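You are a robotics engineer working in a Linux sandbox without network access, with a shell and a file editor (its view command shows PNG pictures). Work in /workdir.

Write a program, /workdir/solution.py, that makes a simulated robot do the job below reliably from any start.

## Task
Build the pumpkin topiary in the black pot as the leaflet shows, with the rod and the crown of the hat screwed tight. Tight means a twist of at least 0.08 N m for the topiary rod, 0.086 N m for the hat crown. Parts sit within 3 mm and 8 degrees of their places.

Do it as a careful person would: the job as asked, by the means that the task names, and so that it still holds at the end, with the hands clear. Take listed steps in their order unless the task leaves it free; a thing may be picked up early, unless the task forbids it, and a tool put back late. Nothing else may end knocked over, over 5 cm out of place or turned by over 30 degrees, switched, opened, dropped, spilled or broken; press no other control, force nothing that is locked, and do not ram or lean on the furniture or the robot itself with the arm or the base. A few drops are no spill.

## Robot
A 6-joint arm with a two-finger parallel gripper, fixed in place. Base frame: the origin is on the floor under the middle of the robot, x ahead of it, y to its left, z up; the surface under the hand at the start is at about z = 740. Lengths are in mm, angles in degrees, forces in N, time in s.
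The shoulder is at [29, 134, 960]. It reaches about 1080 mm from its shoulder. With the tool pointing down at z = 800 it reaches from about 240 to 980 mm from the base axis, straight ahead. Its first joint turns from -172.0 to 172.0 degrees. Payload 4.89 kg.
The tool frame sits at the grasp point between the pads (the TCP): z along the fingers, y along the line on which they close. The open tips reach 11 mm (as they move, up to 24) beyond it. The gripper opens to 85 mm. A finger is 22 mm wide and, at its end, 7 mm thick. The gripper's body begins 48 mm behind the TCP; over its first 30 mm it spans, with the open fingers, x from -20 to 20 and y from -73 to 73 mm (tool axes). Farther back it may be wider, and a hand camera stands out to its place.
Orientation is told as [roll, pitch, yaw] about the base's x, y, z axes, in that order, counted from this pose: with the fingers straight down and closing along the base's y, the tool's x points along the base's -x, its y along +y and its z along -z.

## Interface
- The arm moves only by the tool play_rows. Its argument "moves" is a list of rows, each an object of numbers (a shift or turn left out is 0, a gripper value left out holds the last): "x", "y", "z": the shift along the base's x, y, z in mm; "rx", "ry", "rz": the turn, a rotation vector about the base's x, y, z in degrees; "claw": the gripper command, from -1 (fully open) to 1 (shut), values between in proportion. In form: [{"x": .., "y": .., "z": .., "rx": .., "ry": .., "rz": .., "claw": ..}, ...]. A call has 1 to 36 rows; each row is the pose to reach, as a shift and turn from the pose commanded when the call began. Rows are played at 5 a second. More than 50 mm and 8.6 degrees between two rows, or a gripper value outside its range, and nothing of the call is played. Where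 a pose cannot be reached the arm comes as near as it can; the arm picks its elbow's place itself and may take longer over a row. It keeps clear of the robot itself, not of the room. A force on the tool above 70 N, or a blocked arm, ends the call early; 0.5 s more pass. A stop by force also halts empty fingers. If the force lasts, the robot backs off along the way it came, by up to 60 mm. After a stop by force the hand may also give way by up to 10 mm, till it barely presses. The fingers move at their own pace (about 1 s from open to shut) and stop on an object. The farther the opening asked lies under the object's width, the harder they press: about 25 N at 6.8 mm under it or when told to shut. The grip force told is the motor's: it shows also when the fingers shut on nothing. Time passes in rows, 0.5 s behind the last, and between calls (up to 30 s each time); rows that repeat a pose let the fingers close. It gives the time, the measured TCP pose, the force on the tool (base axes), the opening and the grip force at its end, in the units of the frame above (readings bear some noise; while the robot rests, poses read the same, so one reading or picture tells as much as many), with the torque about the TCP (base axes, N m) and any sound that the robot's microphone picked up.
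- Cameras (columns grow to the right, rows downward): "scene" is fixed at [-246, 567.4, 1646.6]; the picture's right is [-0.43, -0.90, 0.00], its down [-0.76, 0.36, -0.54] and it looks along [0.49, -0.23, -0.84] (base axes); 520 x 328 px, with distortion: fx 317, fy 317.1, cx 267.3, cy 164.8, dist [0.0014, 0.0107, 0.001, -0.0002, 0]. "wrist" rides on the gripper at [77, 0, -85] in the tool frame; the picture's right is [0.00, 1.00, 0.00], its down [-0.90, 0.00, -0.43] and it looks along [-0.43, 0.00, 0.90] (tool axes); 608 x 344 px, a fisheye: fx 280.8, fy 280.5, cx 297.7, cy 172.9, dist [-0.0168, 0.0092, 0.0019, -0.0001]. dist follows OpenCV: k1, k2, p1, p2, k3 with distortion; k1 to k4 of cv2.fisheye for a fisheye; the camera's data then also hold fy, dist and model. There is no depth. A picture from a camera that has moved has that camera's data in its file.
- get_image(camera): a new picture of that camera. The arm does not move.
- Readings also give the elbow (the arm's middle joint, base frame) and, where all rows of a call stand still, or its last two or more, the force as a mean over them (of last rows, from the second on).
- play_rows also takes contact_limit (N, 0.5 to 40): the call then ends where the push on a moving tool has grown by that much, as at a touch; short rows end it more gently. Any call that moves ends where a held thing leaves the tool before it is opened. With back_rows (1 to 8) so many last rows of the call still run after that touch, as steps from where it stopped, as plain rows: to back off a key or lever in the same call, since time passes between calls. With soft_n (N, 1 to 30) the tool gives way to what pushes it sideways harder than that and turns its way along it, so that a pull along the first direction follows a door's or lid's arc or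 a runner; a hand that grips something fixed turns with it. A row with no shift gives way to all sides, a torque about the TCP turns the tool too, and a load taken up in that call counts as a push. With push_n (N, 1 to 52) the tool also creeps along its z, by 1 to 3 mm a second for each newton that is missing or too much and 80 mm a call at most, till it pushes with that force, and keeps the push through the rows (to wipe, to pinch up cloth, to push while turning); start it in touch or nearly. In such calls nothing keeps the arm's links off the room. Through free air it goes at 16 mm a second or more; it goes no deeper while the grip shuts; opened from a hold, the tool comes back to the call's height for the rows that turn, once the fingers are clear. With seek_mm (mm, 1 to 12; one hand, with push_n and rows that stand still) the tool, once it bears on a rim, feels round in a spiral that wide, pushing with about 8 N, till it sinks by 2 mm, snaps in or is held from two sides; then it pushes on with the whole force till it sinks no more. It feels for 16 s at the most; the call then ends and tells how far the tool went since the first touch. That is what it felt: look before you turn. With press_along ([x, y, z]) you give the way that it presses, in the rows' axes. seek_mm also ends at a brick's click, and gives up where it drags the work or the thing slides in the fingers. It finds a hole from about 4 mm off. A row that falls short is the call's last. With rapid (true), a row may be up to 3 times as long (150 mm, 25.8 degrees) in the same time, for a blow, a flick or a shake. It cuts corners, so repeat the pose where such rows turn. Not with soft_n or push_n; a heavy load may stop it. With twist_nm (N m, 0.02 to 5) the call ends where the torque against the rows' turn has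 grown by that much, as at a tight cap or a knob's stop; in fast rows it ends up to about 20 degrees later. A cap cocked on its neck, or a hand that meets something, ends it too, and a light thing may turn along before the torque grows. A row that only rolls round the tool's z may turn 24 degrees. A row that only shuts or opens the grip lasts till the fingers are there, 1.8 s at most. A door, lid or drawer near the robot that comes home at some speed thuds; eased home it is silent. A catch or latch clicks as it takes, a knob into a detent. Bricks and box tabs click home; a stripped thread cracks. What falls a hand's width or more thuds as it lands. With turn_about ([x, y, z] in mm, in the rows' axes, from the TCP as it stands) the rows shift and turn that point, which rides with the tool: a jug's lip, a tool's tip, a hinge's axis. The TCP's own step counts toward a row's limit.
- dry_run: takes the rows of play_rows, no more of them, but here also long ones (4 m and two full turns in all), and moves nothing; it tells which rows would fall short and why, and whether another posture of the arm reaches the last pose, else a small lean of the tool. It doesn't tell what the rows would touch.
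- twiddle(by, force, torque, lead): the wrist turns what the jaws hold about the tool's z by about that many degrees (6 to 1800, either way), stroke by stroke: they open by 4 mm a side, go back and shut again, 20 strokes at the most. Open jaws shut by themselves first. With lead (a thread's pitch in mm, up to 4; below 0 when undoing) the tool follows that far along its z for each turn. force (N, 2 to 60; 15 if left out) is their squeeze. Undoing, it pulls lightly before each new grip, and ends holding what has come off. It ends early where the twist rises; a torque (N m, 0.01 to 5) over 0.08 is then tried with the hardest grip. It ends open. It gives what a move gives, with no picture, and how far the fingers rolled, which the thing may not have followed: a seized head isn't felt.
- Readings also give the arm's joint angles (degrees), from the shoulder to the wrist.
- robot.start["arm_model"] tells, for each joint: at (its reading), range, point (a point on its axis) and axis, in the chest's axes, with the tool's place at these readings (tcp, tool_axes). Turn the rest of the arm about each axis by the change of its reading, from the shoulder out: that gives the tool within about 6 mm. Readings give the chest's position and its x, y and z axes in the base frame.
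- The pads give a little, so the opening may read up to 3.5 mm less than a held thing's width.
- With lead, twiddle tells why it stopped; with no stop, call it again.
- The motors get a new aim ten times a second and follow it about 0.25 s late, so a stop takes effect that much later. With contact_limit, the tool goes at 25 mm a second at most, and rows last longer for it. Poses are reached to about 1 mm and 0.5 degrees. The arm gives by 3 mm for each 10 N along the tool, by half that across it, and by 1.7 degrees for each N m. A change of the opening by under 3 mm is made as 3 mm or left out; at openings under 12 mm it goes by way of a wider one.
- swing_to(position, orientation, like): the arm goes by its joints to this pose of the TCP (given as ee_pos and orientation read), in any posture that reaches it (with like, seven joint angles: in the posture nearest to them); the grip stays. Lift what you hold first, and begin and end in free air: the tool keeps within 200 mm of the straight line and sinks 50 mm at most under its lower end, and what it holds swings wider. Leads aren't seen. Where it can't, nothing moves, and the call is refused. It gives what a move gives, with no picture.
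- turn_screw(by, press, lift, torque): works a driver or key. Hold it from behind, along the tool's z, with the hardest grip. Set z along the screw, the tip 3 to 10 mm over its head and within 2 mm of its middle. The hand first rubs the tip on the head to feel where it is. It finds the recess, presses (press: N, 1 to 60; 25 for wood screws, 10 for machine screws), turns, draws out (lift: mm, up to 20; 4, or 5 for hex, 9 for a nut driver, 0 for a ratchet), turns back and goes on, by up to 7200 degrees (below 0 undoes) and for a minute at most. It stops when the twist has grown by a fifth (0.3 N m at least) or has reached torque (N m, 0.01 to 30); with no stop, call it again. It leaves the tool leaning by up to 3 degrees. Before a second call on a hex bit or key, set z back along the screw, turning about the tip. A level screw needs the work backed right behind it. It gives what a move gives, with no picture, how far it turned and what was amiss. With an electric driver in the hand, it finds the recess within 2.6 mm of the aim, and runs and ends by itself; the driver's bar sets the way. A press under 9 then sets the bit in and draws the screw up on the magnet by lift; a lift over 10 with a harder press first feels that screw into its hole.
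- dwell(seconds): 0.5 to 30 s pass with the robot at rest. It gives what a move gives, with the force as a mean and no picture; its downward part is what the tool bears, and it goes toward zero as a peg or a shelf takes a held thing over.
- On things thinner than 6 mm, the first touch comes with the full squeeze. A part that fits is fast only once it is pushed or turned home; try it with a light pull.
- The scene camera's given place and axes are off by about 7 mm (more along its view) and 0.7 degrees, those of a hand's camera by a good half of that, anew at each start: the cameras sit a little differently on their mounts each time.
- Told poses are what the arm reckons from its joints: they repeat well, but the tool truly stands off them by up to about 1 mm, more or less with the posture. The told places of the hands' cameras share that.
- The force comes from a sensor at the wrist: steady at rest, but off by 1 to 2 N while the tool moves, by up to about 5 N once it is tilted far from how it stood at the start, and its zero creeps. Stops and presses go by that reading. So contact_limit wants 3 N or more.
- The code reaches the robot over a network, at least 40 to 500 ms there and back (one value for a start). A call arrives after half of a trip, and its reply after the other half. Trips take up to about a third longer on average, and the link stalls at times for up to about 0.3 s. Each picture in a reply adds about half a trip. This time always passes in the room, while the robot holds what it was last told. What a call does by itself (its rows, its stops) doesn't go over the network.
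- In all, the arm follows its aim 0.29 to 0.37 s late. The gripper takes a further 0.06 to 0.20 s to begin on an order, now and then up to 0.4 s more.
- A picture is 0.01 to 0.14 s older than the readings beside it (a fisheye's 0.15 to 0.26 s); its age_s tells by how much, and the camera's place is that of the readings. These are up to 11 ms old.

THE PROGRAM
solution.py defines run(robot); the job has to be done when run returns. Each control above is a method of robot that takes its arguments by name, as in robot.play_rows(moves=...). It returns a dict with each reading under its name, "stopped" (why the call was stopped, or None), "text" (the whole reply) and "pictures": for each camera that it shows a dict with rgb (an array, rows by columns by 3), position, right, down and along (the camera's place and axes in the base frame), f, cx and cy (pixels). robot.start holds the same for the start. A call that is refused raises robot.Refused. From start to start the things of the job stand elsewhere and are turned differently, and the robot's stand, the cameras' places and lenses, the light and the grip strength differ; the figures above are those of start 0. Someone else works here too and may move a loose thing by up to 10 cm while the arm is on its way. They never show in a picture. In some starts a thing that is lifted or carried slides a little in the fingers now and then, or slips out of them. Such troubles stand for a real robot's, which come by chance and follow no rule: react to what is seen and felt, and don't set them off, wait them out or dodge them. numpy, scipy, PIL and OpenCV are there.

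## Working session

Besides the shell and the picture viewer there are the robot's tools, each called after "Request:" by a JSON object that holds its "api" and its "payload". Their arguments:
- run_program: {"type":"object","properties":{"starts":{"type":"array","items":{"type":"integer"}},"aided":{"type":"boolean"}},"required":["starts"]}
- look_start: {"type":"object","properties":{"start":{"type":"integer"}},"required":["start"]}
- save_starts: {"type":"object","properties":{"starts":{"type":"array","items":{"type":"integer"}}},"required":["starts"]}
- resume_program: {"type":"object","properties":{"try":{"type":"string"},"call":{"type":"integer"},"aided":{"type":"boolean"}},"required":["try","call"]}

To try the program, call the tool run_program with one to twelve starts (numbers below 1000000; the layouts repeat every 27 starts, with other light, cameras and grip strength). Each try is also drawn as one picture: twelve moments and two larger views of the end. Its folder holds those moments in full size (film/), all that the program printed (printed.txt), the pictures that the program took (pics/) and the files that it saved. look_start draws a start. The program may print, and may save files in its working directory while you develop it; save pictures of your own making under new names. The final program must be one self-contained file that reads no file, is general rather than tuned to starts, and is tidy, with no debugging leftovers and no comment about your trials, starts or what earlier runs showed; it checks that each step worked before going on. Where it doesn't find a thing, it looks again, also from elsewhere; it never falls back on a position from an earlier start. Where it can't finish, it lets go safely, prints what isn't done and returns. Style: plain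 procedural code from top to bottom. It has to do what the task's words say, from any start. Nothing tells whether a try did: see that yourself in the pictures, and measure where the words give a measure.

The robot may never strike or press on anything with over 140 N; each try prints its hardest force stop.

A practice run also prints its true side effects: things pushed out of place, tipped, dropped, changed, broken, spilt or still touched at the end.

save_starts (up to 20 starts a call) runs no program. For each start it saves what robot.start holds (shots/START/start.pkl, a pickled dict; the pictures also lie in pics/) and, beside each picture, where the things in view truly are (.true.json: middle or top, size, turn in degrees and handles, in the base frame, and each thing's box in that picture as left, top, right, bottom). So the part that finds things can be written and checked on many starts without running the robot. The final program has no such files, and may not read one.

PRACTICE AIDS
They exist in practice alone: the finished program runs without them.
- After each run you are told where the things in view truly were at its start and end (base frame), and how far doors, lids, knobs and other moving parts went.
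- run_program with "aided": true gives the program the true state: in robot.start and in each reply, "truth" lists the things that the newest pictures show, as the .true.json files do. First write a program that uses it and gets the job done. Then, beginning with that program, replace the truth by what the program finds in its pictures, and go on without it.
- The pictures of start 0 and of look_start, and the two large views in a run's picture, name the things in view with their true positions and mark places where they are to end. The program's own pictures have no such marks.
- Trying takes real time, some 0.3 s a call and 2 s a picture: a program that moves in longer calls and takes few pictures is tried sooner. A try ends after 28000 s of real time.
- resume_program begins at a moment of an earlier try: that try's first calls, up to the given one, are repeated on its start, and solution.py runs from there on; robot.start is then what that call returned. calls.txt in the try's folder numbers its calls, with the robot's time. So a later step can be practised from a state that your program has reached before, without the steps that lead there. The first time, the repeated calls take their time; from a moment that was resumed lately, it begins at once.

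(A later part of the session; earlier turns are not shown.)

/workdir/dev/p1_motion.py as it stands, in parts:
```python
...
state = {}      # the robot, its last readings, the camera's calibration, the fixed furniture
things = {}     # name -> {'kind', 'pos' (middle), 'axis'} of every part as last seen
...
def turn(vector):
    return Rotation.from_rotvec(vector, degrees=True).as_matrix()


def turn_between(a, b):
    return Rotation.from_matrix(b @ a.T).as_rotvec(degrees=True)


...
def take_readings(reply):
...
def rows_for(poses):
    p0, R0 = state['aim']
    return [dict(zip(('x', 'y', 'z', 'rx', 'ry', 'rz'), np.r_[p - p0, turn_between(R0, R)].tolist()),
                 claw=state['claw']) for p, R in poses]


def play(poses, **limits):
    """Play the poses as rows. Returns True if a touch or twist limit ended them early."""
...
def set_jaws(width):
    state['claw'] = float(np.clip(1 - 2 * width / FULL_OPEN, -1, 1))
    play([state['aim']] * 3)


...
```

```bash
cd /workdir; cut -c1-200 runs/016_start8/printed.txt | sed -n 1,140p
```

```text
   4 #1 find_pot 0.75 0.80 [363.3 324.1 780.0]
  47 #11 find_pot 0.84 0.47 [362.8 325.4 780.0]
  47 #11 calibrate 0.83 [0.1 -0.0 -2.5] 0.9963 [361.1 324.0 780.0] err[-1.9 -2.0 -0.0]t0
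  47 #11 leaflet 1.94 0.55 [560.1 580.6 -46.3] err[0.1 -1.4 -0.3]
  47 #11 board 0.85 0.72 [165.1 568.4 136.0 12.0] err[-0.9 -2.6 -0.0]
  47 #11 board 0.84 0.75 [528.9 186.1 132.8 26.0] err[-3.1 -0.9 -0.2]
  47 #11 large (0.86) (err[1.1 -2.0 1.4]t180)
  47 #11 small (0.81) (err[-2.4 -1.8 -0.3]t0)
  47 #11 collar (0.83) (err[-0.9 -3.8 -1.2]t0)
  47 #11 brim (0.77 0.00 0.00) (err[-0.9 -3.1 -1.3]t0)
  47 #11 crown (0.77 0.00 0.00) (err[-2.5 -1.2 0.1]t0)
  47 #11 pick (0.72 0.64) (err[-2.9 -1.7 0.5]t104 err[-3.1 -0.8 2.7]t0)
  47 #11 bead (0.77 0.76) (err[-0.5 -2.4 1.4]t0 err[0.7 -3.0 0.5]t0)
  47 #11 medium (0.55 0.26 0.15) (err[-0.7 -2.7 0.4]t98)
  47 #11 rod (0.73 0.40 0.13) (err[-3.2 -1.4 -2.5]t0)
 104 #18 find_pot 0.88 0.29 [360.4 323.8 780.0]
 104 #18 calibrate 0.79 [-1.2 3.5 -3.1] 0.9958 [363.1 326.3 780.0] err[0.1 0.3 -0.0]t0
 104 #18 find_pot 0.90 0.79 [363.1 326.3 780.0]
 104 #18 calibrate 0.82 [-0.9 2.8 -2.0] 0.9932 [363.1 326.2 778.9] err[0.1 0.2 -1.1]t0
 104 #18 board 0.84 0.68 [166.1 572.1 136.1 12.0] err[0.1 1.1 0.1]
 104 #18 board 0.78 0.69 [531.7 187.9 132.7 26.0] err[-0.3 0.9 -0.3]
 104 #18 large (0.82 0.08 0.02) (err[0.5 0.8 -0.3]t180)
 104 #18 small (0.75) (err[0.3 -0.3 -1.2]t0)
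 104 #18 collar (0.83) (err[0.5 0.3 -0.6]t0)
 104 #18 brim (0.78 0.25 0.10) (err[0.1 0.3 -1.3]t0)
 104 #18 crown (0.85 0.00 0.00) (err[-0.3 0.6 -1.3]t0)
 104 #18 pick (0.76 0.65) (err[0.9 -1.7 -0.8]t104 err[-0.4 0.2 0.3]t0)
 104 #18 bead (0.79 0.78 0.33) (err[0.7 0.4 -0.2]t0 err[0.6 0.0 -0.9]t0)
 104 #18 medium (0.51 0.22 0.00) (err[-0.1 0.1 -2.0]t98)
 104 #18 rod (0.76 0.32 0.17) (err[-0.1 -0.5 -2.0]t0)
 137 #22 locate first pick 4 0.74 103.46 err[0.8 -1.4 -0.8]t104
 143 #23 hover 0.69 1.00 [-0.4 0.4 1.2] lean -64 slant 39 [0.3 0.0 20.0] 36.60
 152 #23 grip 22.50 26.90 [-0.3 0.3 -0.1] (-0.20 0.20 1.90)
 156 #24 in hand 0.70 [1.0 -0.6 -0.2] [0.1 0.1 -0.3] w22.5 err[0.7 -1.4 -1.5]t103
 166 #25 in hand 0.69 [1.4 -0.3 -1.2] [0.2 -0.7 -0.4] w22.5 err[1.0 -0.5 -0.2]t1
 166 #25 over pot 0.82 [-0.1 -2.2 -0.0] [39.5 40.0 90.4 69.5 115.4 166.6]
 171 #25 in at [0.4 -0.2 -8.4]
 173 #25 slid to 2.4 (3.50 2.20 -0.20)
 199 #28 topiary 0.72 3 [-0.1 -0.1 0.0] err[0.0 0.2 -1.1]t0
 199 #28 seated pick 0.77 1.00 [-0.0 0.4 1.0] 0.31 err[0.3 -0.4 -0.2]t0
 199 #28 DONE first pick
 220 #32 locate second pick 4 0.73 0.00 err[-0.1 0.2 -1.1]t0
 228 #33 hover 0.75 1.00 [-0.4 0.0 1.5] lean 0 slant 0 [0.0 0.0 15.3] 36.60
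 237 #33 grip 22.90 27.00 [0.2 -0.2 0.1] (0.20 -0.90 0.50)
 241 #34 in hand 0.78 [1.2 -0.3 -2.8] [-0.3 -1.9 -0.1] w22.9 err[-0.1 0.3 -1.9]t0
 246 #35 in hand 0.77 [1.2 0.4 -2.8] [-0.2 -1.9 -0.1] w22.9 err[0.5 0.2 -1.3]t0
 246 #35 over pot 0.70 [0.1 0.4 0.0] [34.9 12.8 124.5 137.3 90.0 34.9]
 251 #35 in at [0.0 -0.3 -9.4]
 253 #35 slid to -0.7 (0.10 -0.50 0.90)
 282 #38 topiary 0.62 3 [0.1 0.0 0.0] err[0.2 0.2 -1.1]t0
 282 #38 seated pick 0.77 1.00 [-0.0 -0.4 1.0] 0.39 err[-0.0 -0.2 -0.1]t0
 282 #38 DONE second pick
 300 #42 locate rod 4 0.73 0.00 err[-0.2 -0.5 -1.1]t0
 307 #43 hover 0.66 1.00 [-0.3 -0.9 -0.5] lean 0 slant 0 [0.0 0.0 69.1] 28.00
 316 #43 grip 14.10 26.60 [0.0 0.2 -0.2] (0.50 -1.00 0.20)
 320 #44 in hand 0.65 [-0.9 -0.3 2.3] [-0.2 0.3 0.0] w14.1 err[0.4 -0.4 -0.8]t0
 331 #45 in hand 0.75 [-2.1 0.1 2.0] [-0.0 -0.1 0.0] w14.1 err[0.9 -0.3 -0.3]t0
 331 #45 over pot 0.65 [-0.3 0.0 0.0] [29.6 -4.1 119.2 115.1 90.0 -138.4]
 336 #45 thread touch [0.1 0.1 -0.8]
 342 #45 turned [0.6 0.1 -1.9] (2.30 -2.80 5.30)
 344 #45 holds [0.3 0.1 -1.8] (1.90 -1.80 0.00)
 406 #45 twiddle [363.9 326.0 981.8] None 890.00 (0.13 0.06 0.01)
 468 #45 twiddle [363.9 325.5 978.5] None 900.00 (0.21 0.00 0.01)
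 502 #45 twiddle [364.2 325.8 978.7] the twist at the wrist rose to the torque asked for 181.00 (0.12 0.06 0.01)
 529 #48 topiary 0.19 3 [0.4 -0.4 -0.0] err[-7.5 -6.2 -1.1]t0
 529 #48 find_pot 0.57 0.71 [371.6 332.2 778.9]
 547 #51 topiary 0.70 3 [0.1 0.1 0.0] err[0.7 0.3 -1.1]t0
 547 #51 seated rod 0.83 1.00 [-0.1 0.0 -0.2] 0.13 err[0.7 0.3 -1.3]t0
 547 #51 DONE rod
 572 #55 locate leaf collar 4 0.58 0.00 err[0.0 0.4 -1.1]t0
 583 #56 hover 0.52 1.00 [0.5 0.4 0.0] lean -40 slant 40 [8.0 0.0 17.1] 70.00
 592 #56 grip 55.20 26.20 [0.4 -0.6 -0.1] (-3.00 -2.10 1.90)
 595 #57 in hand 0.59 [-0.5 0.3 1.4] [0.3 -0.0 -0.2] w55.2 err[0.9 -0.5 -1.5]t0
 606 #58 in hand 0.60 [-1.8 -1.1 2.4] [0.4 0.2 -0.3] w55.2 err[1.1 0.2 -1.2]t1
 606 #58 over pot 0.83 [-0.8 -1.3 0.0] [35.6 29.8 97.6 88.6 100.5 167.3]
 612 #58 in at [0.2 -0.1 -24.1]
 620 #58 slid to 0.0 (3.90 0.70 0.80)
 647 #61 topiary 0.70 3 [-0.1 -0.1 0.0] err[0.6 0.2 -1.1]t0
 647 #61 seated collar 0.46 1.00 [-0.7 -0.1 0.6] 0.24 err[-0.0 0.1 -0.5]t0
 647 #61 DONE leaf collar
 674 #65 locate large pumpkin 4 0.74 0.00 err[0.4 0.7 -1.1]t180
 682 #66 hover 0.67 1.00 [0.6 -0.7 -0.5] lean -40 slant 40 [0.0 0.0 7.8] 73.80
 691 #66 grip 58.80 26.20 [0.4 0.2 -0.1] (-0.60 -1.00 0.40)
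 695 #67 in hand 0.68 [0.4 0.1 0.3] [0.2 1.7 -0.2] w58.8 err[0.3 0.7 -1.1]t180
 703 #68 in hand 0.67 [-1.2 -0.1 0.6] [-0.1 2.3 0.1] w58.8 err[1.4 0.3 -0.8]t180
 703 #68 over pot 0.82 [-0.7 -1.2 0.0] [35.6 28.5 96.9 86.6 100.5 167.3]
 709 #68 touch [0.0 0.0 0.0] [0.0 -0.0 -15.5] (3.20 1.10 -0.10)
 715 #68 touch [-1.0 0.8 0.0] [-0.3 1.0 -15.4] (4.20 0.50 -0.40)
 722 #68 touch [-1.5 -0.2 0.0] [-0.7 -0.0 -15.1] (3.40 0.90 0.00)
 729 #68 in at [1.4 0.1 -24.1]
 737 #68 slid to -0.1 (3.50 0.50 1.10)
 764 #71 topiary 0.63 3 [-0.1 -0.0 0.0] err[0.6 0.2 -1.1]t0
 764 #71 seated large 0.53 1.00 [0.3 0.2 1.3] 1.05 err[-0.1 0.3 0.2]t180
 764 #71 DONE large pumpkin
 788 #75 locate first bead 4 0.80 0.00 err[0.3 0.6 -1.1]t0
 799 #76 hover 0.84 1.00 [-0.2 -0.9 -1.3] lean 32 slant 32 [-6.0 0.0 19.6] 41.00
 808 #76 grip 26.90 26.70 [0.3 0.1 0.5] (2.70 0.30 0.20)
 812 #77 in hand 0.71 [0.9 0.6 -0.3] [0.0 4.7 0.0] w26.9 err[0.1 0.4 -0.8]t1
 820 #78 in hand 0.44 [-3.5 0.2 0.5] [-0.0 -3.5 0.0] w26.9 err[0.3 -0.7 -1.6]t1
 820 #78 over pot 0.58 [-0.4 -0.7 0.0] [30.3 20.2 100.0 88.1 90.9 -1.5]
 826 #78 in at [-0.0 0.1 -23.7]
 831 #78 slid to 0.0 (3.10 0.50 0.60)
 862 #81 topiary 0.65 3 [0.1 0.2 0.0] err[0.6 0.4 -1.1]t0
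 862 #81 seated bead 0.53 1.00 [-0.7 0.4 -0.8] 0.39 err[-0.1 -0.2 -2.0]t0
 862 #81 DONE first bead
 884 #85 locate medium pumpkin 4 0.52 81.54 err[-0.0 0.7 -1.2]t98
 893 #86 hover 0.54 1.00 [-0.0 -1.1 -0.2] lean -56 slant 26 [0.0 0.0 9.4] 66.00
 902 #86 grip 50.80 26.30 [0.5 0.0 0.3] (3.10 0.60 -0.50)
 905 #87 in hand 0.46 [-1.0 0.3 3.0] [-0.2 -0.4 0.3] w50.8 err[1.2 0.7 0.0]t98
 916 #88 in hand 0.53 [-0.1 -0.4 2.1] [0.0 3.0 0.1] w50.8 err[0.5 -0.4 -0.0]t179
 916 #88 over pot 0.78 [-1.4 -0.6 0.0] [18.8 27.8 93.0 67.0 71.3 -166.8]
 922 #88 in at [-0.2 0.2 -23.9]
 927 #88 slid to 0.8 (3.10 1.60 2.00)
 954 #91 topiary 0.57 3 [0.1 -0.1 0.0] err[0.7 0.3 -1.1]t0
 954 #91 seated medium 0.54 1.00 [-0.2 0.0 0.5] 1.47 err[0.6 0.3 -0.7]t180
 954 #91 DONE medium pumpkin
 979 #95 locate second bead 4 0.74 0.00 err[0.1 0.4 -1.1]t0
 998 #96 hover 0.80 1.00 [0.2 -0.2 -0.6] lean 32 slant 32 [-6.0 0.0 19.6] 41.00
1006 #96 grip 26.90 26.70 [0.0 -0.0 -0.1] (-1.70 -1.40 1.20)
1010 #97 in hand 0.74 [0.4 -0.9 0.4] [-0.0 -5.1 -0.0] w26.9 err[1.4 0.1 -1.3]t0
1020 #98 in hand 0.65 [0.8 0.6 1.2] [-0.2 -1.2 -0.1] w26.9 err[0.5 0.2 -0.9]t0
1020 #98 over pot 0.58 [-0.6 -0.4 0.0] [30.3 16.7 95.4 80.1 90.9 -1.5]
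1026 #98 in at [0.0 0.4 -23.7]
1029 #98 slid to 0.2 (3.10 0.50 0.60)
1059 #101 topiary 0.53 3 [-0.1 -0.0 0.0] err[0.6 0.2 -1.1]t0
1059 #101 seated bead 0.60 0.98 [-0.2 0.8 0.5] 1.20 err[0.4 -0.0 57.3]t0
1059 #101 DONE second bead
1080 #105 locate small pumpkin 4 0.78 0.00 err[0.5 -0.2 -1.1]t0
1093 #106 hover 0.75 1.00 [0.0 -0.2 0.2] lean 0 slant 0 [0.0 0.0 10.8] 57.50
1102 #106 grip 43.70 26.90 [-0.3 -0.3 0.2] (0.30 -0.60 2.60)
1106 #107 in hand 0.66 [0.4 -0.4 0.9] [0.3 -0.7 0.0] w43.7 err[0.6 -0.6 -0.3]t0
1116 #108 in hand 0.65 [-0.6 0.5 0.9] [-0.2 -1.5 0.0] w43.7 err[0.9 -0.1 -0.9]t1
1116 #108 over pot 0.50 [-0.1 -0.7 0.0] [29.7 -2.9 117.5 114.6 90.0 -50.3]
1122 #108 in at [0.1 0.0 -24.2]
1124 #108 slid to -0.0 (0.90 -1.70 6.40)
1148 #111 topiary 0.49 3 [0.0 0.2 0.0] err[0.7 0.4 -1.1]t0
1148 #111 seated small 0.68 1.00 [-0.1 0.6 -0.0] 0.67 err[0.6 0.0 -1.2]t0
1148 #111 DONE small pumpkin
1167 #115 locate hat brim 4 0.82 0.00 err[-0.2 0.1 -1.6]t0
1179 #116 hover 0.80 1.00 [0.0 -0.2 -1.0] lean 0 slant 0 [0.0 0.0 17.0] 70.70
```

```bash
cd /workdir; ls runs/016_start8 | head; cat > dev/x1.py <<'EOF'

def tru(*names):
    T=state['robot'].get_image(camera='scene')['truth']
    return [(t['name'][8:11],t['centre'],t['yaw']) for t in T if any(n in t['name'] for n in names)]
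def show(tag,r,R):
    print(tag,'%.1f'%turn_between(R,state['R'])[2],r['wrist_torque'],r['contact_force'],'%.1f'%state['p'][2],'w%.1f'%state['width'],str(r['stopped'])[:60],*tru('topiary pot','rod'),[v for k,v in r.items() if 'sound' in k or 'heard' in k])
def run(robot):
    things.clear()
    state.update(robot=robot, claw=1-2*24/85, load=None, table=740.0, boards=[], leaflet=None)
    take_readings(robot.start)
    p,R=state['aim']; q6=state['reply']['joint angles'][-1]
    n=int((q6+100)/20)
    if n>0: play([(p,turn([0,0,20*i])@R) for i in range(1,n+1)]+[(p,turn([0,0,20*n])@R)])
    R0=state['R']
    show('rest',state['reply'],R0)
    set_jaws(0); show('shut',state['reply'],R0)
    p,R=state['aim']
    r=take_readings(robot.play_rows(moves=rows_for([(p,R)]*4+[(p,turn([0,0,-4.0*i])@R) for i in range(1,31)]),push_n=10,twist_nm=0.05)); show('run',r,R0); print(r['text'])
    for k in range(3):
        r=take_readings(robot.dwell(seconds=1)); show('dwell',r,R0)
    for k in range(14):
        p,R=state['aim']
        r=take_readings(robot.play_rows(moves=rows_for([(p,turn([0,0,-1.0*i])@R) for i in (1,2,2,2)]),push_n=10)); show('step',r,R0)
EOF
cat dev/p1_motion.py dev/x1.py dev/devhooks.py > solution.py
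```

```text
calls.txt
film
film.png
pics
printed.txt
solution.py
```

Request:
{"api": "resume_program", "payload": {"try": "016_start8", "call": 138, "aided": true}}

```text
start 8: the program ran to its end; ended at 521 s after 40 calls; force stops 0; side effects: topiary rod is still touched; picture: runs/019_start8/film.png
truly, at the start (base frame, mm): topiary pot middle [363.0, 326.0, 780.0], turned 93.0 degrees; leaf collar middle [288.0, 754.0, 745.0], turned 110.0 degrees; large bored pumpkin middle [-31.0, 451.0, 763.0], turned 82.0 degrees; spacer bead middle [57.0, 590.0, 761.0], turned -34.0 degrees; medium bored pumpkin middle [81.0, 409.0, 766.0], turned 99.0 degrees; spacer bead middle [173.0, 491.0, 761.0], turned -93.0 degrees; small bored pumpkin middle [501.0, 221.0, 783.0], turned -47.0 degrees; hat brim middle [241.0, 612.0, 757.0], turned -56.0 degrees; candy corn pick middle [648.0, 60.0, 751.0], turned -131.0 degrees; candy corn pick middle [511.0, 93.0, 776.0], turned -47.0 degrees; topiary rod middle [625.0, 206.0, 841.0], turned -47.0 degrees; hat crown middle [439.0, 163.0, 795.0], turned -47.0 degrees; topiary fittings board middle [532.0, 187.0, 753.0], turned -47.0 degrees; topiary leaflet middle [560.0, 582.0, 873.0], turned -46.0 degrees
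truly, at the end (base frame, mm): topiary pot middle [363.0, 326.0, 780.0], turned 93.0 degrees; leaf collar middle [288.0, 754.0, 745.0], turned 110.0 degrees; large bored pumpkin middle [-31.0, 451.0, 763.0], turned 82.0 degrees; spacer bead middle [57.0, 590.0, 761.0], turned -34.0 degrees; medium bored pumpkin middle [81.0, 409.0, 766.0], turned 99.0 degrees; spacer bead middle [173.0, 491.0, 761.0], turned -93.0 degrees; small bored pumpkin middle [501.0, 221.0, 783.0], turned -47.0 degrees; hat brim middle [241.0, 612.0, 757.0], turned -56.0 degrees; candy corn pick middle [365.0, 279.0, 830.0], turned 124.0 degrees; candy corn pick middle [361.0, 373.0, 830.0], turned 7.0 degrees; topiary rod middle [363.0, 326.0, 908.0], turned -146.0 degrees; hat crown middle [439.0, 163.0, 795.0], turned -47.0 degrees; topiary fittings board middle [532.0, 187.0, 753.0], turned -47.0 degrees; topiary leaflet middle [560.0, 582.0, 873.0], turned -46.0 degrees; topiary parts board middle [166.0, 571.0, 746.0], turned -44.0 degrees
ked; the commanded pose is now the measured one
dwell -48.4 [0.19, 0.07, -0.05] [0.1, -1.2, 0.7] 978.4 w14.1 None ('pot', [363.0, 326.0, 780.0], 93.0) ('rod', [363.0, 326.0, 908.0], -132.0) []
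dwell -48.4 [0.21, 0.07, -0.03] [0.0, -1.3, 0.7] 978.4 w14.1 None ('pot', [363.0, 326.0, 780.0], 93.0) ('rod', [363.0, 326.0, 908.0], -132.0) []
dwell -48.4 [0.19, 0.07, -0.03] [0.1, -1.2, 0.9] 978.4 w14.1 None ('pot', [363.0, 326.0, 780.0], 93.0) ('rod', [363.0, 326.0, 908.0], -132.0) []
step -50.2 [0.09, 0.15, 0.06] [-1.0, -1.8, 11.0] 978.4 w14.1 None ('pot', [363.0, 326.0, 780.0], 93.0) ('rod', [363.0, 326.0, 908.0], -134.0) []
step -52.5 [0.12, 0.11, 0.08] [-0.9, -2.0, 8.3] 978.4 w14.1 None ('pot', [363.0, 326.0, 780.0], 93.0) ('rod', [363.0, 326.0, 908.0], -136.0) []
step -54.3 [0.12, 0.13, 0.05] [-1.2, -2.0, 10.8] 978.3 w14.1 None ('pot', [363.0, 326.0, 780.0], 93.0) ('rod', [363.0, 326.0, 908.0], -137.0) []
step -56.2 [0.18, 0.05, 0.06] [-1.1, -2.1, 8.7] 978.3 w14.1 None ('pot', [363.0, 326.0, 780.0], 93.0) ('rod', [363.0, 326.0, 908.0], -137.0) []
step -58.4 [0.13, 0.18, 0.03] [-0.9, -1.9, 10.8] 978.2 w14.1 None ('pot', [363.0, 326.0, 780.0], 93.0) ('rod', [363.0, 326.0, 908.0], -137.0) []
step -60.4 [0.12, 0.18, 0.06] [-0.5, -1.7, 8.3] 978.1 w14.1 None ('pot', [363.0, 326.0, 780.0], 93.0) ('rod', [363.0, 326.0, 908.0], -137.0) []
step -62.5 [0.14, 0.16, 0.06] [-0.8, -2.2, 10.7] 978.0 w13.7 None ('pot', [363.0, 326.0, 780.0], 93.0) ('rod', [363.0, 326.0, 908.0], -138.0) []
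step -64.3 [0.15, 0.14, 0.11] [-0.5, -1.7, 8.6] 977.9 w13.7 None ('pot', [363.0, 326.0, 780.0], 93.0) ('rod', [363.0, 326.0, 908.0], -138.0) []
step -66.4 [0.13, 0.08, 0.08] [-0.9, -1.9, 7.9] 977.9 w13.7 None ('pot', [363.0, 326.0, 780.0], 93.0) ('rod', [363.0, 326.0, 908.0], -140.0) []
step -68.1 [0.17, 0.07, 0.09] [-1.1, -2.1, 8.3] 977.9 w13.7 None ('pot', [363.0, 326.0, 780.0], 93.0) ('rod', [363.0, 326.0, 908.0], -141.0) []
step -70.3 [0.2, 0.1, 0.09] [-0.2, -0.5, 9.9] 977.8 w13.7 None ('pot', [363.0, 326.0, 780.0], 93.0) ('rod', [363.0, 326.0, 908.0], -142.0) []
step -72.0 [0.19, 0.01, 0.13] [-1.3, -2.4, 8.6] 977.8 w13.7 None ('pot', [363.0, 326.0, 780.0], 93.0) ('rod', [363.0, 326.0, 908.0], -143.0) []
step -74.3 [0.29, 0.06, 0.09] [0.3, -0.2, 7.5] 977.7 w13.7 None ('pot', [363.0, 326.0, 780.0], 93.0) ('rod', [363.0, 326.0, 908.0], -144.0) []
step -76.4 [0.15, 0.03, 0.12] [-0.9, -1.2, 7.8] 977.7 w14.1 None ('pot', [363.0, 326.0, 780.0], 93.0) ('rod', [363.0, 326.0, 908.0], -146.0) []
```

```bash
cd /workdir; cut -c1-260 runs/019_start8/printed.txt | head -24
```

```text
rest 0.0 [0.16, 0.02, 0.01] [0.0, -1.3, 0.5] 978.6 w24.8 None ('pot', [363.0, 326.0, 780.0], 93.0) ('rod', [363.0, 326.0, 908.0], -84.0) []
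shut -0.1 [0.16, 0.02, 0.0] [-0.1, -1.3, 0.8] 978.6 w14.1 None ('pot', [363.0, 326.0, 780.0], 93.0) ('rod', [363.0, 326.0, 908.0], -84.0) []
run -48.4 [0.21, 0.03, -0.07] [0.0, -1.2, 1.1] 978.4 w14.1 stopped in row 18: the torque grew by the amount asked; the  ('pot', [363.0, 326.0, 780.0], 93.0) ('rod', [363.0, 326.0, 908.0], -132.0) []
time_s: 479.4
ee_pos: [364.0, 325.5, 978.4]
orientation: [-0.2, -0.1, 70.0]
contact_force: [0.0, -1.2, 1.1]
wrist_torque: [0.21, 0.03, -0.07]
grip_width: 14.1
grip_force: 27.0
joint angles: [29.5, -4.3, 0.0, 119.0, 114.8, 90.1, -40.5]
elbow: [29.0, -10.0, 1384.1]
joints allow a turn about the tool's z of: [210.0, -130.0]
chest position: [0.0, 0.1, 959.7]
chest axes: [[1.0, 0.0, 0.0], [0.0, 1.0, 0.0], [0.0, 0.0, 1.0]]
stopped in row 18: the torque grew by the amount asked; the commanded pose is now the measured one
dwell -48.4 [0.19, 0.07, -0.05] [0.1, -1.2, 0.7] 978.4 w14.1 None ('pot', [363.0, 326.0, 780.0], 93.0) ('rod', [363.0, 326.0, 908.0], -132.0) []
dwell -48.4 [0.21, 0.07, -0.03] [0.0, -1.3, 0.7] 978.4 w14.1 None ('pot', [363.0, 326.0, 780.0], 93.0) ('rod', [363.0, 326.0, 908.0], -132.0) []
dwell -48.4 [0.19, 0.07, -0.03] [0.1, -1.2, 0.9] 978.4 w14.1 None ('pot', [363.0, 326.0, 780.0], 93.0) ('rod', [363.0, 326.0, 908.0], -132.0) []
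step -50.2 [0.09, 0.15, 0.06] [-1.0, -1.8, 11.0] 978.4 w14.1 None ('pot', [363.0, 326.0, 780.0], 93.0) ('rod', [363.0, 326.0, 908.0], -134.0) []
step -52.5 [0.12, 0.11, 0.08] [-0.9, -2.0, 8.3] 978.4 w14.1 None ('pot', [363.0, 326.0, 780.0], 93.0) ('rod', [363.0, 326.0, 908.0], -136.0) []
step -54.3 [0.12, 0.13, 0.05] [-1.2, -2.0, 10.8] 978.3 w14.1 None ('pot', [363.0, 326.0, 780.0], 93.0) ('rod', [363.0, 326.0, 908.0], -137.0) []
step -56.2 [0.18, 0.05, 0.06] [-1.1, -2.1, 8.7] 978.3 w14.1 None ('pot', [363.0, 326.0, 780.0], 93.0) ('rod', [363.0, 326.0, 908.0], -137.0) []
step -58.4 [0.13, 0.18, 0.03] [-0.9, -1.9, 10.8] 978.2 w14.1 None ('pot', [363.0, 326.0, 780.0], 93.0) ('rod', [363.0, 326.0, 908.0], -137.0) []
```

```bash
cd /workdir; cat > dev/x1.py <<'EOF'

def tru(*names):
    T=state['robot'].get_image(camera='scene')['truth']
    return [(t['name'][8:11],t['centre'],t['yaw']) for t in T if any(n in t['name'] for n in names)]
def show(tag,r,R):
    t=tru('topiary pot','rod')
    print(tag,'%.1f'%turn_between(R,state['R'])[2],r['wrist_torque'][2],r['contact_force'],'%.1f'%state['p'][2],'w%.1f'%state['width'],str(r['stopped'])[11:30],t[0][1:],(t[1][2]-t[0][2])%360,[v for k,v in r.items() if 'sound' in k or 'heard' in k])
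def run(robot):
    things.clear()
    state.update(robot=robot, claw=1-2*24/85, load=None, table=740.0, boards=[], leaflet=None)
    take_readings(robot.start)
    p0,R0=state['aim']
    for lim in (0.05,0.05,0.08,0.08,0.1,0.1,0.12,0.12,0.15,0.15,0.2,0.25,0.3):
        set_jaws(24)
        p,R=state['aim']; q6=state['reply']['joint angles'][-1]
        n=int((q6+100)/20)
        play([(p0,turn([0,0,20*i])@R) for i in range(1,n+1)]+[(p0,turn([0,0,20*n])@R)]*2)
        set_jaws(0)
        p,R=state['aim']
        r=take_readings(robot.play_rows(moves=rows_for([(p,R)]*3+[(p,turn([0,0,-3.0*i])@R) for i in range(1,26)]),push_n=6,twist_nm=lim)); show(lim,r,R)
EOF
cat dev/p1_motion.py dev/x1.py dev/devhooks.py > solution.py
```

```text
(no output)
```

Request:
{"api": "resume_program", "payload": {"try": "016_start8", "call": 138, "aided": true}}

```text
start 8: the program crashed; ended at 578 s after 57 calls; force stops 0; side effects: none; picture: runs/020_start8/film.png
truly, at the start (base frame, mm): topiary pot middle [363.0, 326.0, 780.0], turned 93.0 degrees; leaf collar middle [288.0, 754.0, 745.0], turned 110.0 degrees; large bored pumpkin middle [-31.0, 451.0, 763.0], turned 82.0 degrees; spacer bead middle [57.0, 590.0, 761.0], turned -34.0 degrees; medium bored pumpkin middle [81.0, 409.0, 766.0], turned 99.0 degrees; spacer bead middle [173.0, 491.0, 761.0], turned -93.0 degrees; small bored pumpkin middle [501.0, 221.0, 783.0], turned -47.0 degrees; hat brim middle [241.0, 612.0, 757.0], turned -56.0 degrees; candy corn pick middle [648.0, 60.0, 751.0], turned -131.0 degrees; candy corn pick middle [511.0, 93.0, 776.0], turned -47.0 degrees; topiary rod middle [625.0, 206.0, 841.0], turned -47.0 degrees; hat crown middle [439.0, 163.0, 795.0], turned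 -47.0 degrees; topiary fittings board middle [532.0, 187.0, 753.0], turned -47.0 degrees; topiary leaflet middle [560.0, 582.0, 873.0], turned -46.0 degrees
truly, at the end (base frame, mm): topiary pot middle [363.0, 326.0, 780.0], turned 93.0 degrees; leaf collar middle [288.0, 754.0, 745.0], turned 110.0 degrees; large bored pumpkin middle [-31.0, 451.0, 763.0], turned 82.0 degrees; spacer bead middle [57.0, 590.0, 761.0], turned -34.0 degrees; medium bored pumpkin middle [81.0, 409.0, 766.0], turned 99.0 degrees; spacer bead middle [173.0, 491.0, 761.0], turned -93.0 degrees; small bored pumpkin middle [501.0, 221.0, 783.0], turned -47.0 degrees; hat brim middle [241.0, 612.0, 757.0], turned -56.0 degrees; candy corn pick middle [365.0, 279.0, 830.0], turned 124.0 degrees; candy corn pick middle [361.0, 373.0, 830.0], turned 7.0 degrees; topiary rod middle [363.0, 326.0, 908.0], turned -152.0 degrees; hat crown middle [439.0, 163.0, 795.0], turned -47.0 degrees; topiary fittings board middle [532.0, 187.0, 753.0], turned -47.0 degrees; topiary leaflet middle [560.0, 582.0, 873.0], turned -46.0 degrees; topiary parts board middle [166.0, 571.0, 746.0], turned -44.0 degrees
0.05 -46.6 -0.04 [0.0, -1.3, 1.0] 978.4 w14.1 row 20: the torque  ([363.0, 326.0, 780.0], 93.0) 136.0 []
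0.05 -1.1 -0.06 [0.1, -0.9, 1.4] 978.5 w14.1 row 6: the torque g ([363.0, 326.0, 780.0], 93.0) 136.0 []
0.08 -6.0 -0.1 [0.3, -1.1, 1.4] 978.5 w14.1 row 6: the torque g ([363.0, 326.0, 780.0], 93.0) 131.0 []
0.08 -2.2 -0.11 [0.2, -1.3, 0.9] 978.6 w13.7 row 6: the torque g ([363.0, 326.0, 780.0], 93.0) 129.0 []
0.1 -1.2 -0.11 [0.1, -1.5, 0.6] 978.6 w13.7 row 6: the torque g ([363.0, 326.0, 780.0], 93.0) 128.0 []
0.1 -3.2 -0.12 [0.0, -1.4, 0.8] 978.6 w13.7 row 6: the torque g ([363.0, 326.0, 780.0], 93.0) 126.0 []
0.12 -2.4 -0.15 [0.4, -1.1, 0.7] 978.6 w13.7 row 6: the torque g ([363.0, 326.0, 780.0], 93.0) 124.0 []
0.12 -1.2 -0.12 [0.4, -1.1, 0.8] 978.6 w13.7 row 6: the torque g ([363.0, 326.0, 780.0], 93.0) 122.0 []
0.15 -12.7 -0.11 [0.3, -1.8, 0.7] 978.3 w14.1 row 10: the torque  ([363.0, 326.0, 780.0], 93.0) 115.0 []
0.15 -18.2 -0.13 [0.0, -1.2, 1.5] 977.9 w14.1 row 10: the torque  ([363.0, 326.0, 780.0], 93.0) 115.0 []
0.2 -74.7 0.09 [0.8, 0.6, 4.8] 975.7 w14.1  ([363.0, 326.0, 780.0], 93.0) 115.0 []
Traceback (most recent call last):
  File "solution.py", line 403, in run
    play([(p0,turn([0,0,20*i])@R) for i in range(1,n+1)]+[(p0,turn([0,0,20*n])@R)]*2)
    ~~~~^^^^^^^^^^^^^^^^^^^^^^^^^^^^^^^^^^^^^^^^^^^^^^^^^^^^^^^^^^^^^^^^^^^^^^^^^^^^^
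  File "solution.py", line 254, in play
    reply = take_readings(state['robot'].play_rows(moves=rows_for(part), **limits))
                          ~~~~~~~~~~~~~~~~~~~~~~~~^^^^^^^^^^^^^^^^^^^^^^^^^^^^^^^^
Refused: row 1 steps farther than a row can; nothing moved
```

```bash
cd /workdir; grep -h -o "TROUBLE.*" runs/*/printed.txt | cut -c1-220 | sort | uniq -c; grep -rh -o "stopped in row[^'\"]*" runs/*/printed.txt | sed 's/row [0-9]*/row N/' | cut -c1-200| sort | uniq -c; cut -c1-170 runs/016_start0/printed.txt | sed -n 20,100p
```

```text
      1 TROUBLE stopped in row 11: the held thing left the tool; the commanded pose is now the measured one
      1 TROUBLE the fingers met something beside the leaf collar
      1 TROUBLE the fingers missed the first bead
      7 TROUBLE the hat brim does not find its way in
      2 TROUBLE the large pumpkin is nowhere to be seen
      3 stopped in row N: the arm was blocked (forearm on something outside); the commanded pose is now the measured one
      2 stopped in row N: the arm was blocked; the commanded pose is now the measured one
      3 stopped in row N: the force on the tool changed by as much a
      6 stopped in row N: the force on the tool changed by as much as was asked; the commanded pose now lies on the row
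      1 stopped in row N: the force on the tool passed its limit at 104 N (the readings are from after the stop); the commanded pose is now the measured one
      3 stopped in row N: the force on the tool passed its limit at 70 N (the readings are from after the stop); the commanded pose is now the measured one
      2 stopped in row N: the force on the tool passed its limit at 70 N (the readings are from after the stop); the commanded pose is now the measured one [
      1 stopped in row N: the held thing left the tool; the commanded pose is now the measured one
      1 stopped in row N: the torque grew by the amount asked; the  (
      1 stopped in row N: the torque grew by the amount asked; the commanded pose is now the measured one
  92 #18 board 0.81 0.67 [142.5 552.8 134.9 12.0] err[1.5 0.8 -0.1]
  92 #18 board 0.75 0.76 [524.6 167.5 135.3 26.0] err[-0.4 0.5 0.3]
  92 #18 large (0.80 0.20 0.09) (err[0.6 -0.1 0.5]t0)
  92 #18 small (0.81) (err[-0.2 -1.2 -0.2]t0)
  92 #18 collar (0.80) (err[1.1 -0.4 -0.5]t16)
  92 #18 brim (0.74 0.06 0.00) (err[1.8 -0.2 -0.3]t20)
  92 #18 crown (0.82 0.00 0.00) (err[0.1 -0.1 0.0]t0)
  92 #18 pick (0.54 0.38 0.24) (err[-1.9 -1.2 1.3]t104 err[-3.9 6.0 2.0]t104)
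  92 #18 bead (0.79 0.62 0.32 0.04) (err[0.8 0.2 0.5]t180 err[1.6 0.1 0.6]t0)
  92 #18 medium (0.62 0.19 0.18) (err[1.6 -0.2 -0.2]t0)
  92 #18 rod (0.81 0.35 0.20) (err[-0.4 -0.9 -2.0]t0)
 124 #22 locate first pick 4 0.67 103.72 err[-1.2 -0.9 0.2]t104
 131 #23 hover 0.65 1.00 [0.5 0.1 -0.2] lean 88 slant 16 [25.0 0.0 12.3] 14.00
 140 #23 grip 6.80 24.70 [0.0 -0.2 -1.0] (0.50 -0.10 -0.40)
 143 #24 in hand 0.67 [0.1 0.6 -1.1] [-0.0 3.9 -0.1] w6.8 err[-1.5 -1.6 -0.1]t103
 182 #28 locate first pick 4 0.74 103.27 err[0.1 -0.8 0.5]t104
 187 #29 hover 0.76 1.00 [0.2 0.1 1.0] lean -64 slant 39 [0.3 0.0 20.0] 36.60
 195 #29 grip 22.40 25.10 [-0.1 0.1 0.4] (0.40 0.20 0.50)
 198 #30 in hand 0.64 [0.9 -0.0 -1.2] [0.2 0.2 -0.4] w22.4 err[0.3 -1.7 0.3]t103
 212 #31 in hand 0.73 [1.2 0.0 -0.7] [0.1 -2.6 -0.2] w22.4 err[0.9 -0.1 1.7]t3
 212 #31 over pot 0.00 [0.0 0.0 0.0] [23.0 45.4 80.0 66.2 58.9 -162.9]
 225 #34 topiary 0.84 3 [0.2 0.0 -0.0] err[0.4 0.0 0.2]t0
 239 #34 touch [0.0 0.0 0.0] [0.7 -0.5 -7.4] (2.30 -1.80 1.70)
 243 #34 touch [-0.5 0.2 0.0] [-0.3 -0.1 -0.1] (2.10 -1.70 1.80)
 247 #34 touch [1.2 1.2 0.0] [1.2 0.9 1.0] (1.80 -2.20 1.70)
 251 #34 touch [0.0 -2.0 0.0] [0.7 -1.2 -1.2] (2.40 0.90 0.30)
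 255 #34 touch [-0.5 -2.2 0.0] [-0.1 -1.8 0.8] (1.90 -1.60 1.90)
 259 #34 touch [2.5 -1.5 0.0] [1.8 -0.8 -1.0] (-0.40 -0.40 1.10)
 263 #34 touch [2.5 -2.2 0.0] [2.3 -1.7 0.8] (1.00 -1.20 1.90)
 268 #34 touch [-2.2 1.5 0.0] [-2.3 1.2 1.7] (2.10 -1.60 2.70)
 272 #34 in at [1.3 0.0 -9.2]
 274 #34 slid to 2.2 (0.60 -2.50 3.00)
 298 #37 topiary 0.68 3 [-0.1 0.1 -0.0] err[0.3 0.1 0.2]t0
 298 #37 seated pick 0.75 1.00 [0.3 0.3 0.8] 0.44 err[1.1 0.0 0.9]t0
 298 #37 DONE first pick
 319 #41 locate second pick 4 0.27 111.46 err[-4.9 -4.2 -0.0]t104
 326 #42 hover 0.27 1.00 [0.2 -0.5 0.3] lean -64 slant 47 [-2.7 0.0 20.0] 36.60
 335 #42 grip 23.90 25.10 [-0.5 0.2 0.2] (0.00 2.20 1.90)
 338 #43 in hand 0.21 [0.2 0.3 -0.1] [-0.4 -4.4 0.1] w23.9 err[0.2 -2.2 -0.5]t104
 348 #44 in hand 0.21 [-0.6 -0.8 -2.4] [0.3 8.0 -1.0] w22.4 err[1.6 -3.7 -3.6]t145
 348 #44 over pot 0.52 [-1.3 1.5 0.0] [56.9 44.1 83.1 68.0 121.1 162.9]
 352 #44 in at [-0.2 -0.1 -8.5]
 353 #44 slid to 10.6 (-1.00 3.20 2.80)
 357 #44 slid to 8.9 (-0.80 2.60 3.00)
 361 #44 slid to 5.9 (-1.00 2.70 2.50)
 385 #47 topiary 0.64 3 [-0.1 -0.1 0.0] err[0.1 0.0 0.2]t0
 385 #47 seated pick 0.21 1.00 [0.6 -0.0 -1.4] 1.67 err[1.9 -16.4 -3.3]t105
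 385 #47 DONE second pick
 404 #51 locate rod 4 0.69 0.00 err[0.3 -0.6 0.2]t0
 410 #52 hover 0.76 1.00 [0.0 -0.6 -0.2] lean 0 slant 0 [0.0 0.0 69.1] 28.00
 419 #52 grip 14.10 24.70 [-0.6 -0.2 0.0] (-0.10 -0.10 0.00)
 422 #53 in hand 0.70 [-0.2 -0.1 0.5] [0.2 0.2 0.0] w14.1 err[0.2 -0.4 -0.1]t0
 432 #54 in hand 0.76 [-1.0 0.1 0.6] [0.1 0.1 0.0] w14.1 err[0.9 -1.0 0.4]t0
 432 #54 over pot 0.58 [-0.2 -0.2 0.0] [39.0 4.6 110.2 114.8 90.0 -137.0]
 437 #54 thread touch [0.6 -0.4 -1.4]
 442 #54 turned [0.1 0.4 -2.3] (-0.70 -0.20 3.50)
 444 #54 holds [0.1 0.4 -2.2] (-0.40 0.20 -1.30)
 507 #54 twiddle [356.8 412.6 982.1] None 890.00 (-0.08 -0.02 0.03)
 570 #54 twiddle [356.4 411.9 980.4] None 900.00 (-0.04 0.03 0.01)
 603 #54 twiddle [356.3 412.9 980.4] the twist at the wrist rose to the torque asked for 181.00 (-0.08 0.00 0.03)
 628 #57 topiary 0.61 3 [2.9 7.7 0.0] err[0.0 -0.3 0.2]t0
 628 #57 seated rod 0.82 1.00 [-0.0 0.0 -0.2] 0.09 err[1.0 -0.3 -0.0]t0
 628 #57 DONE rod
 647 #61 locate leaf collar 4 0.59 16.68 err[0.9 0.0 -0.3]t16
 657 #62 hover 0.58 1.00 [-0.1 -0.2 0.6] lean -40 slant 23 [8.0 0.0 17.1] 70.00
 663 #62 TROUBLE the fingers met something beside the leaf collar
 712 #72 find_pot 0.66 0.69 [359.0 419.9 780.2]
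 712 #72 board 0.85 0.77 [524.4 167.4 135.2 26.0] err[-0.6 -0.6 0.2]
 712 #72 board 0.81 0.71 [142.5 552.9 134.9 12.0] err[1.5 0.9 -0.1]
 712 #72 large (0.83) (err[0.6 -0.2 0.6]t0)
 712 #72 small (0.84) (err[-0.5 -1.2 -0.2]t0)
 712 #72 collar (0.71) (err[1.1 -0.5 -0.3]t0)
 712 #72 brim (0.77 0.00 0.00) (err[2.0 -0.3 -0.3]t20)
 712 #72 crown (0.80 0.00 0.00) (err[-0.3 -1.3 0.1]t0)
 712 #72 bead (0.59 0.52) (err[1.6 -0.3 1.4]t0 err[0.8 0.1 1.2]t180)
 712 #72 medium (0.63 0.21 0.18) (err[1.5 -0.6 -0.8]t0)
 741 #76 locate leaf collar 4 0.57 0.00 err[1.2 0.4 0.2]t0
 748 #77 hover 0.46 1.00 [-0.2 -0.1 0.5] lean -40 slant 40 [8.0 0.0 17.1] 70.00
 755 #77 grip 55.50 24.90 [-0.2 -0.3 0.2] (-0.80 0.90 -0.20)
 758 #78 in hand 0.62 [0.9 0.2 -0.5] [0.2 0.5 -0.1] w55.5 err[1.3 -0.5 -0.1]t0
 770 #79 in hand 0.56 [0.4 -0.6 -0.7] [0.3 0.3 -0.3] w55.5 err[0.8 -1.0 0.2]t0
```

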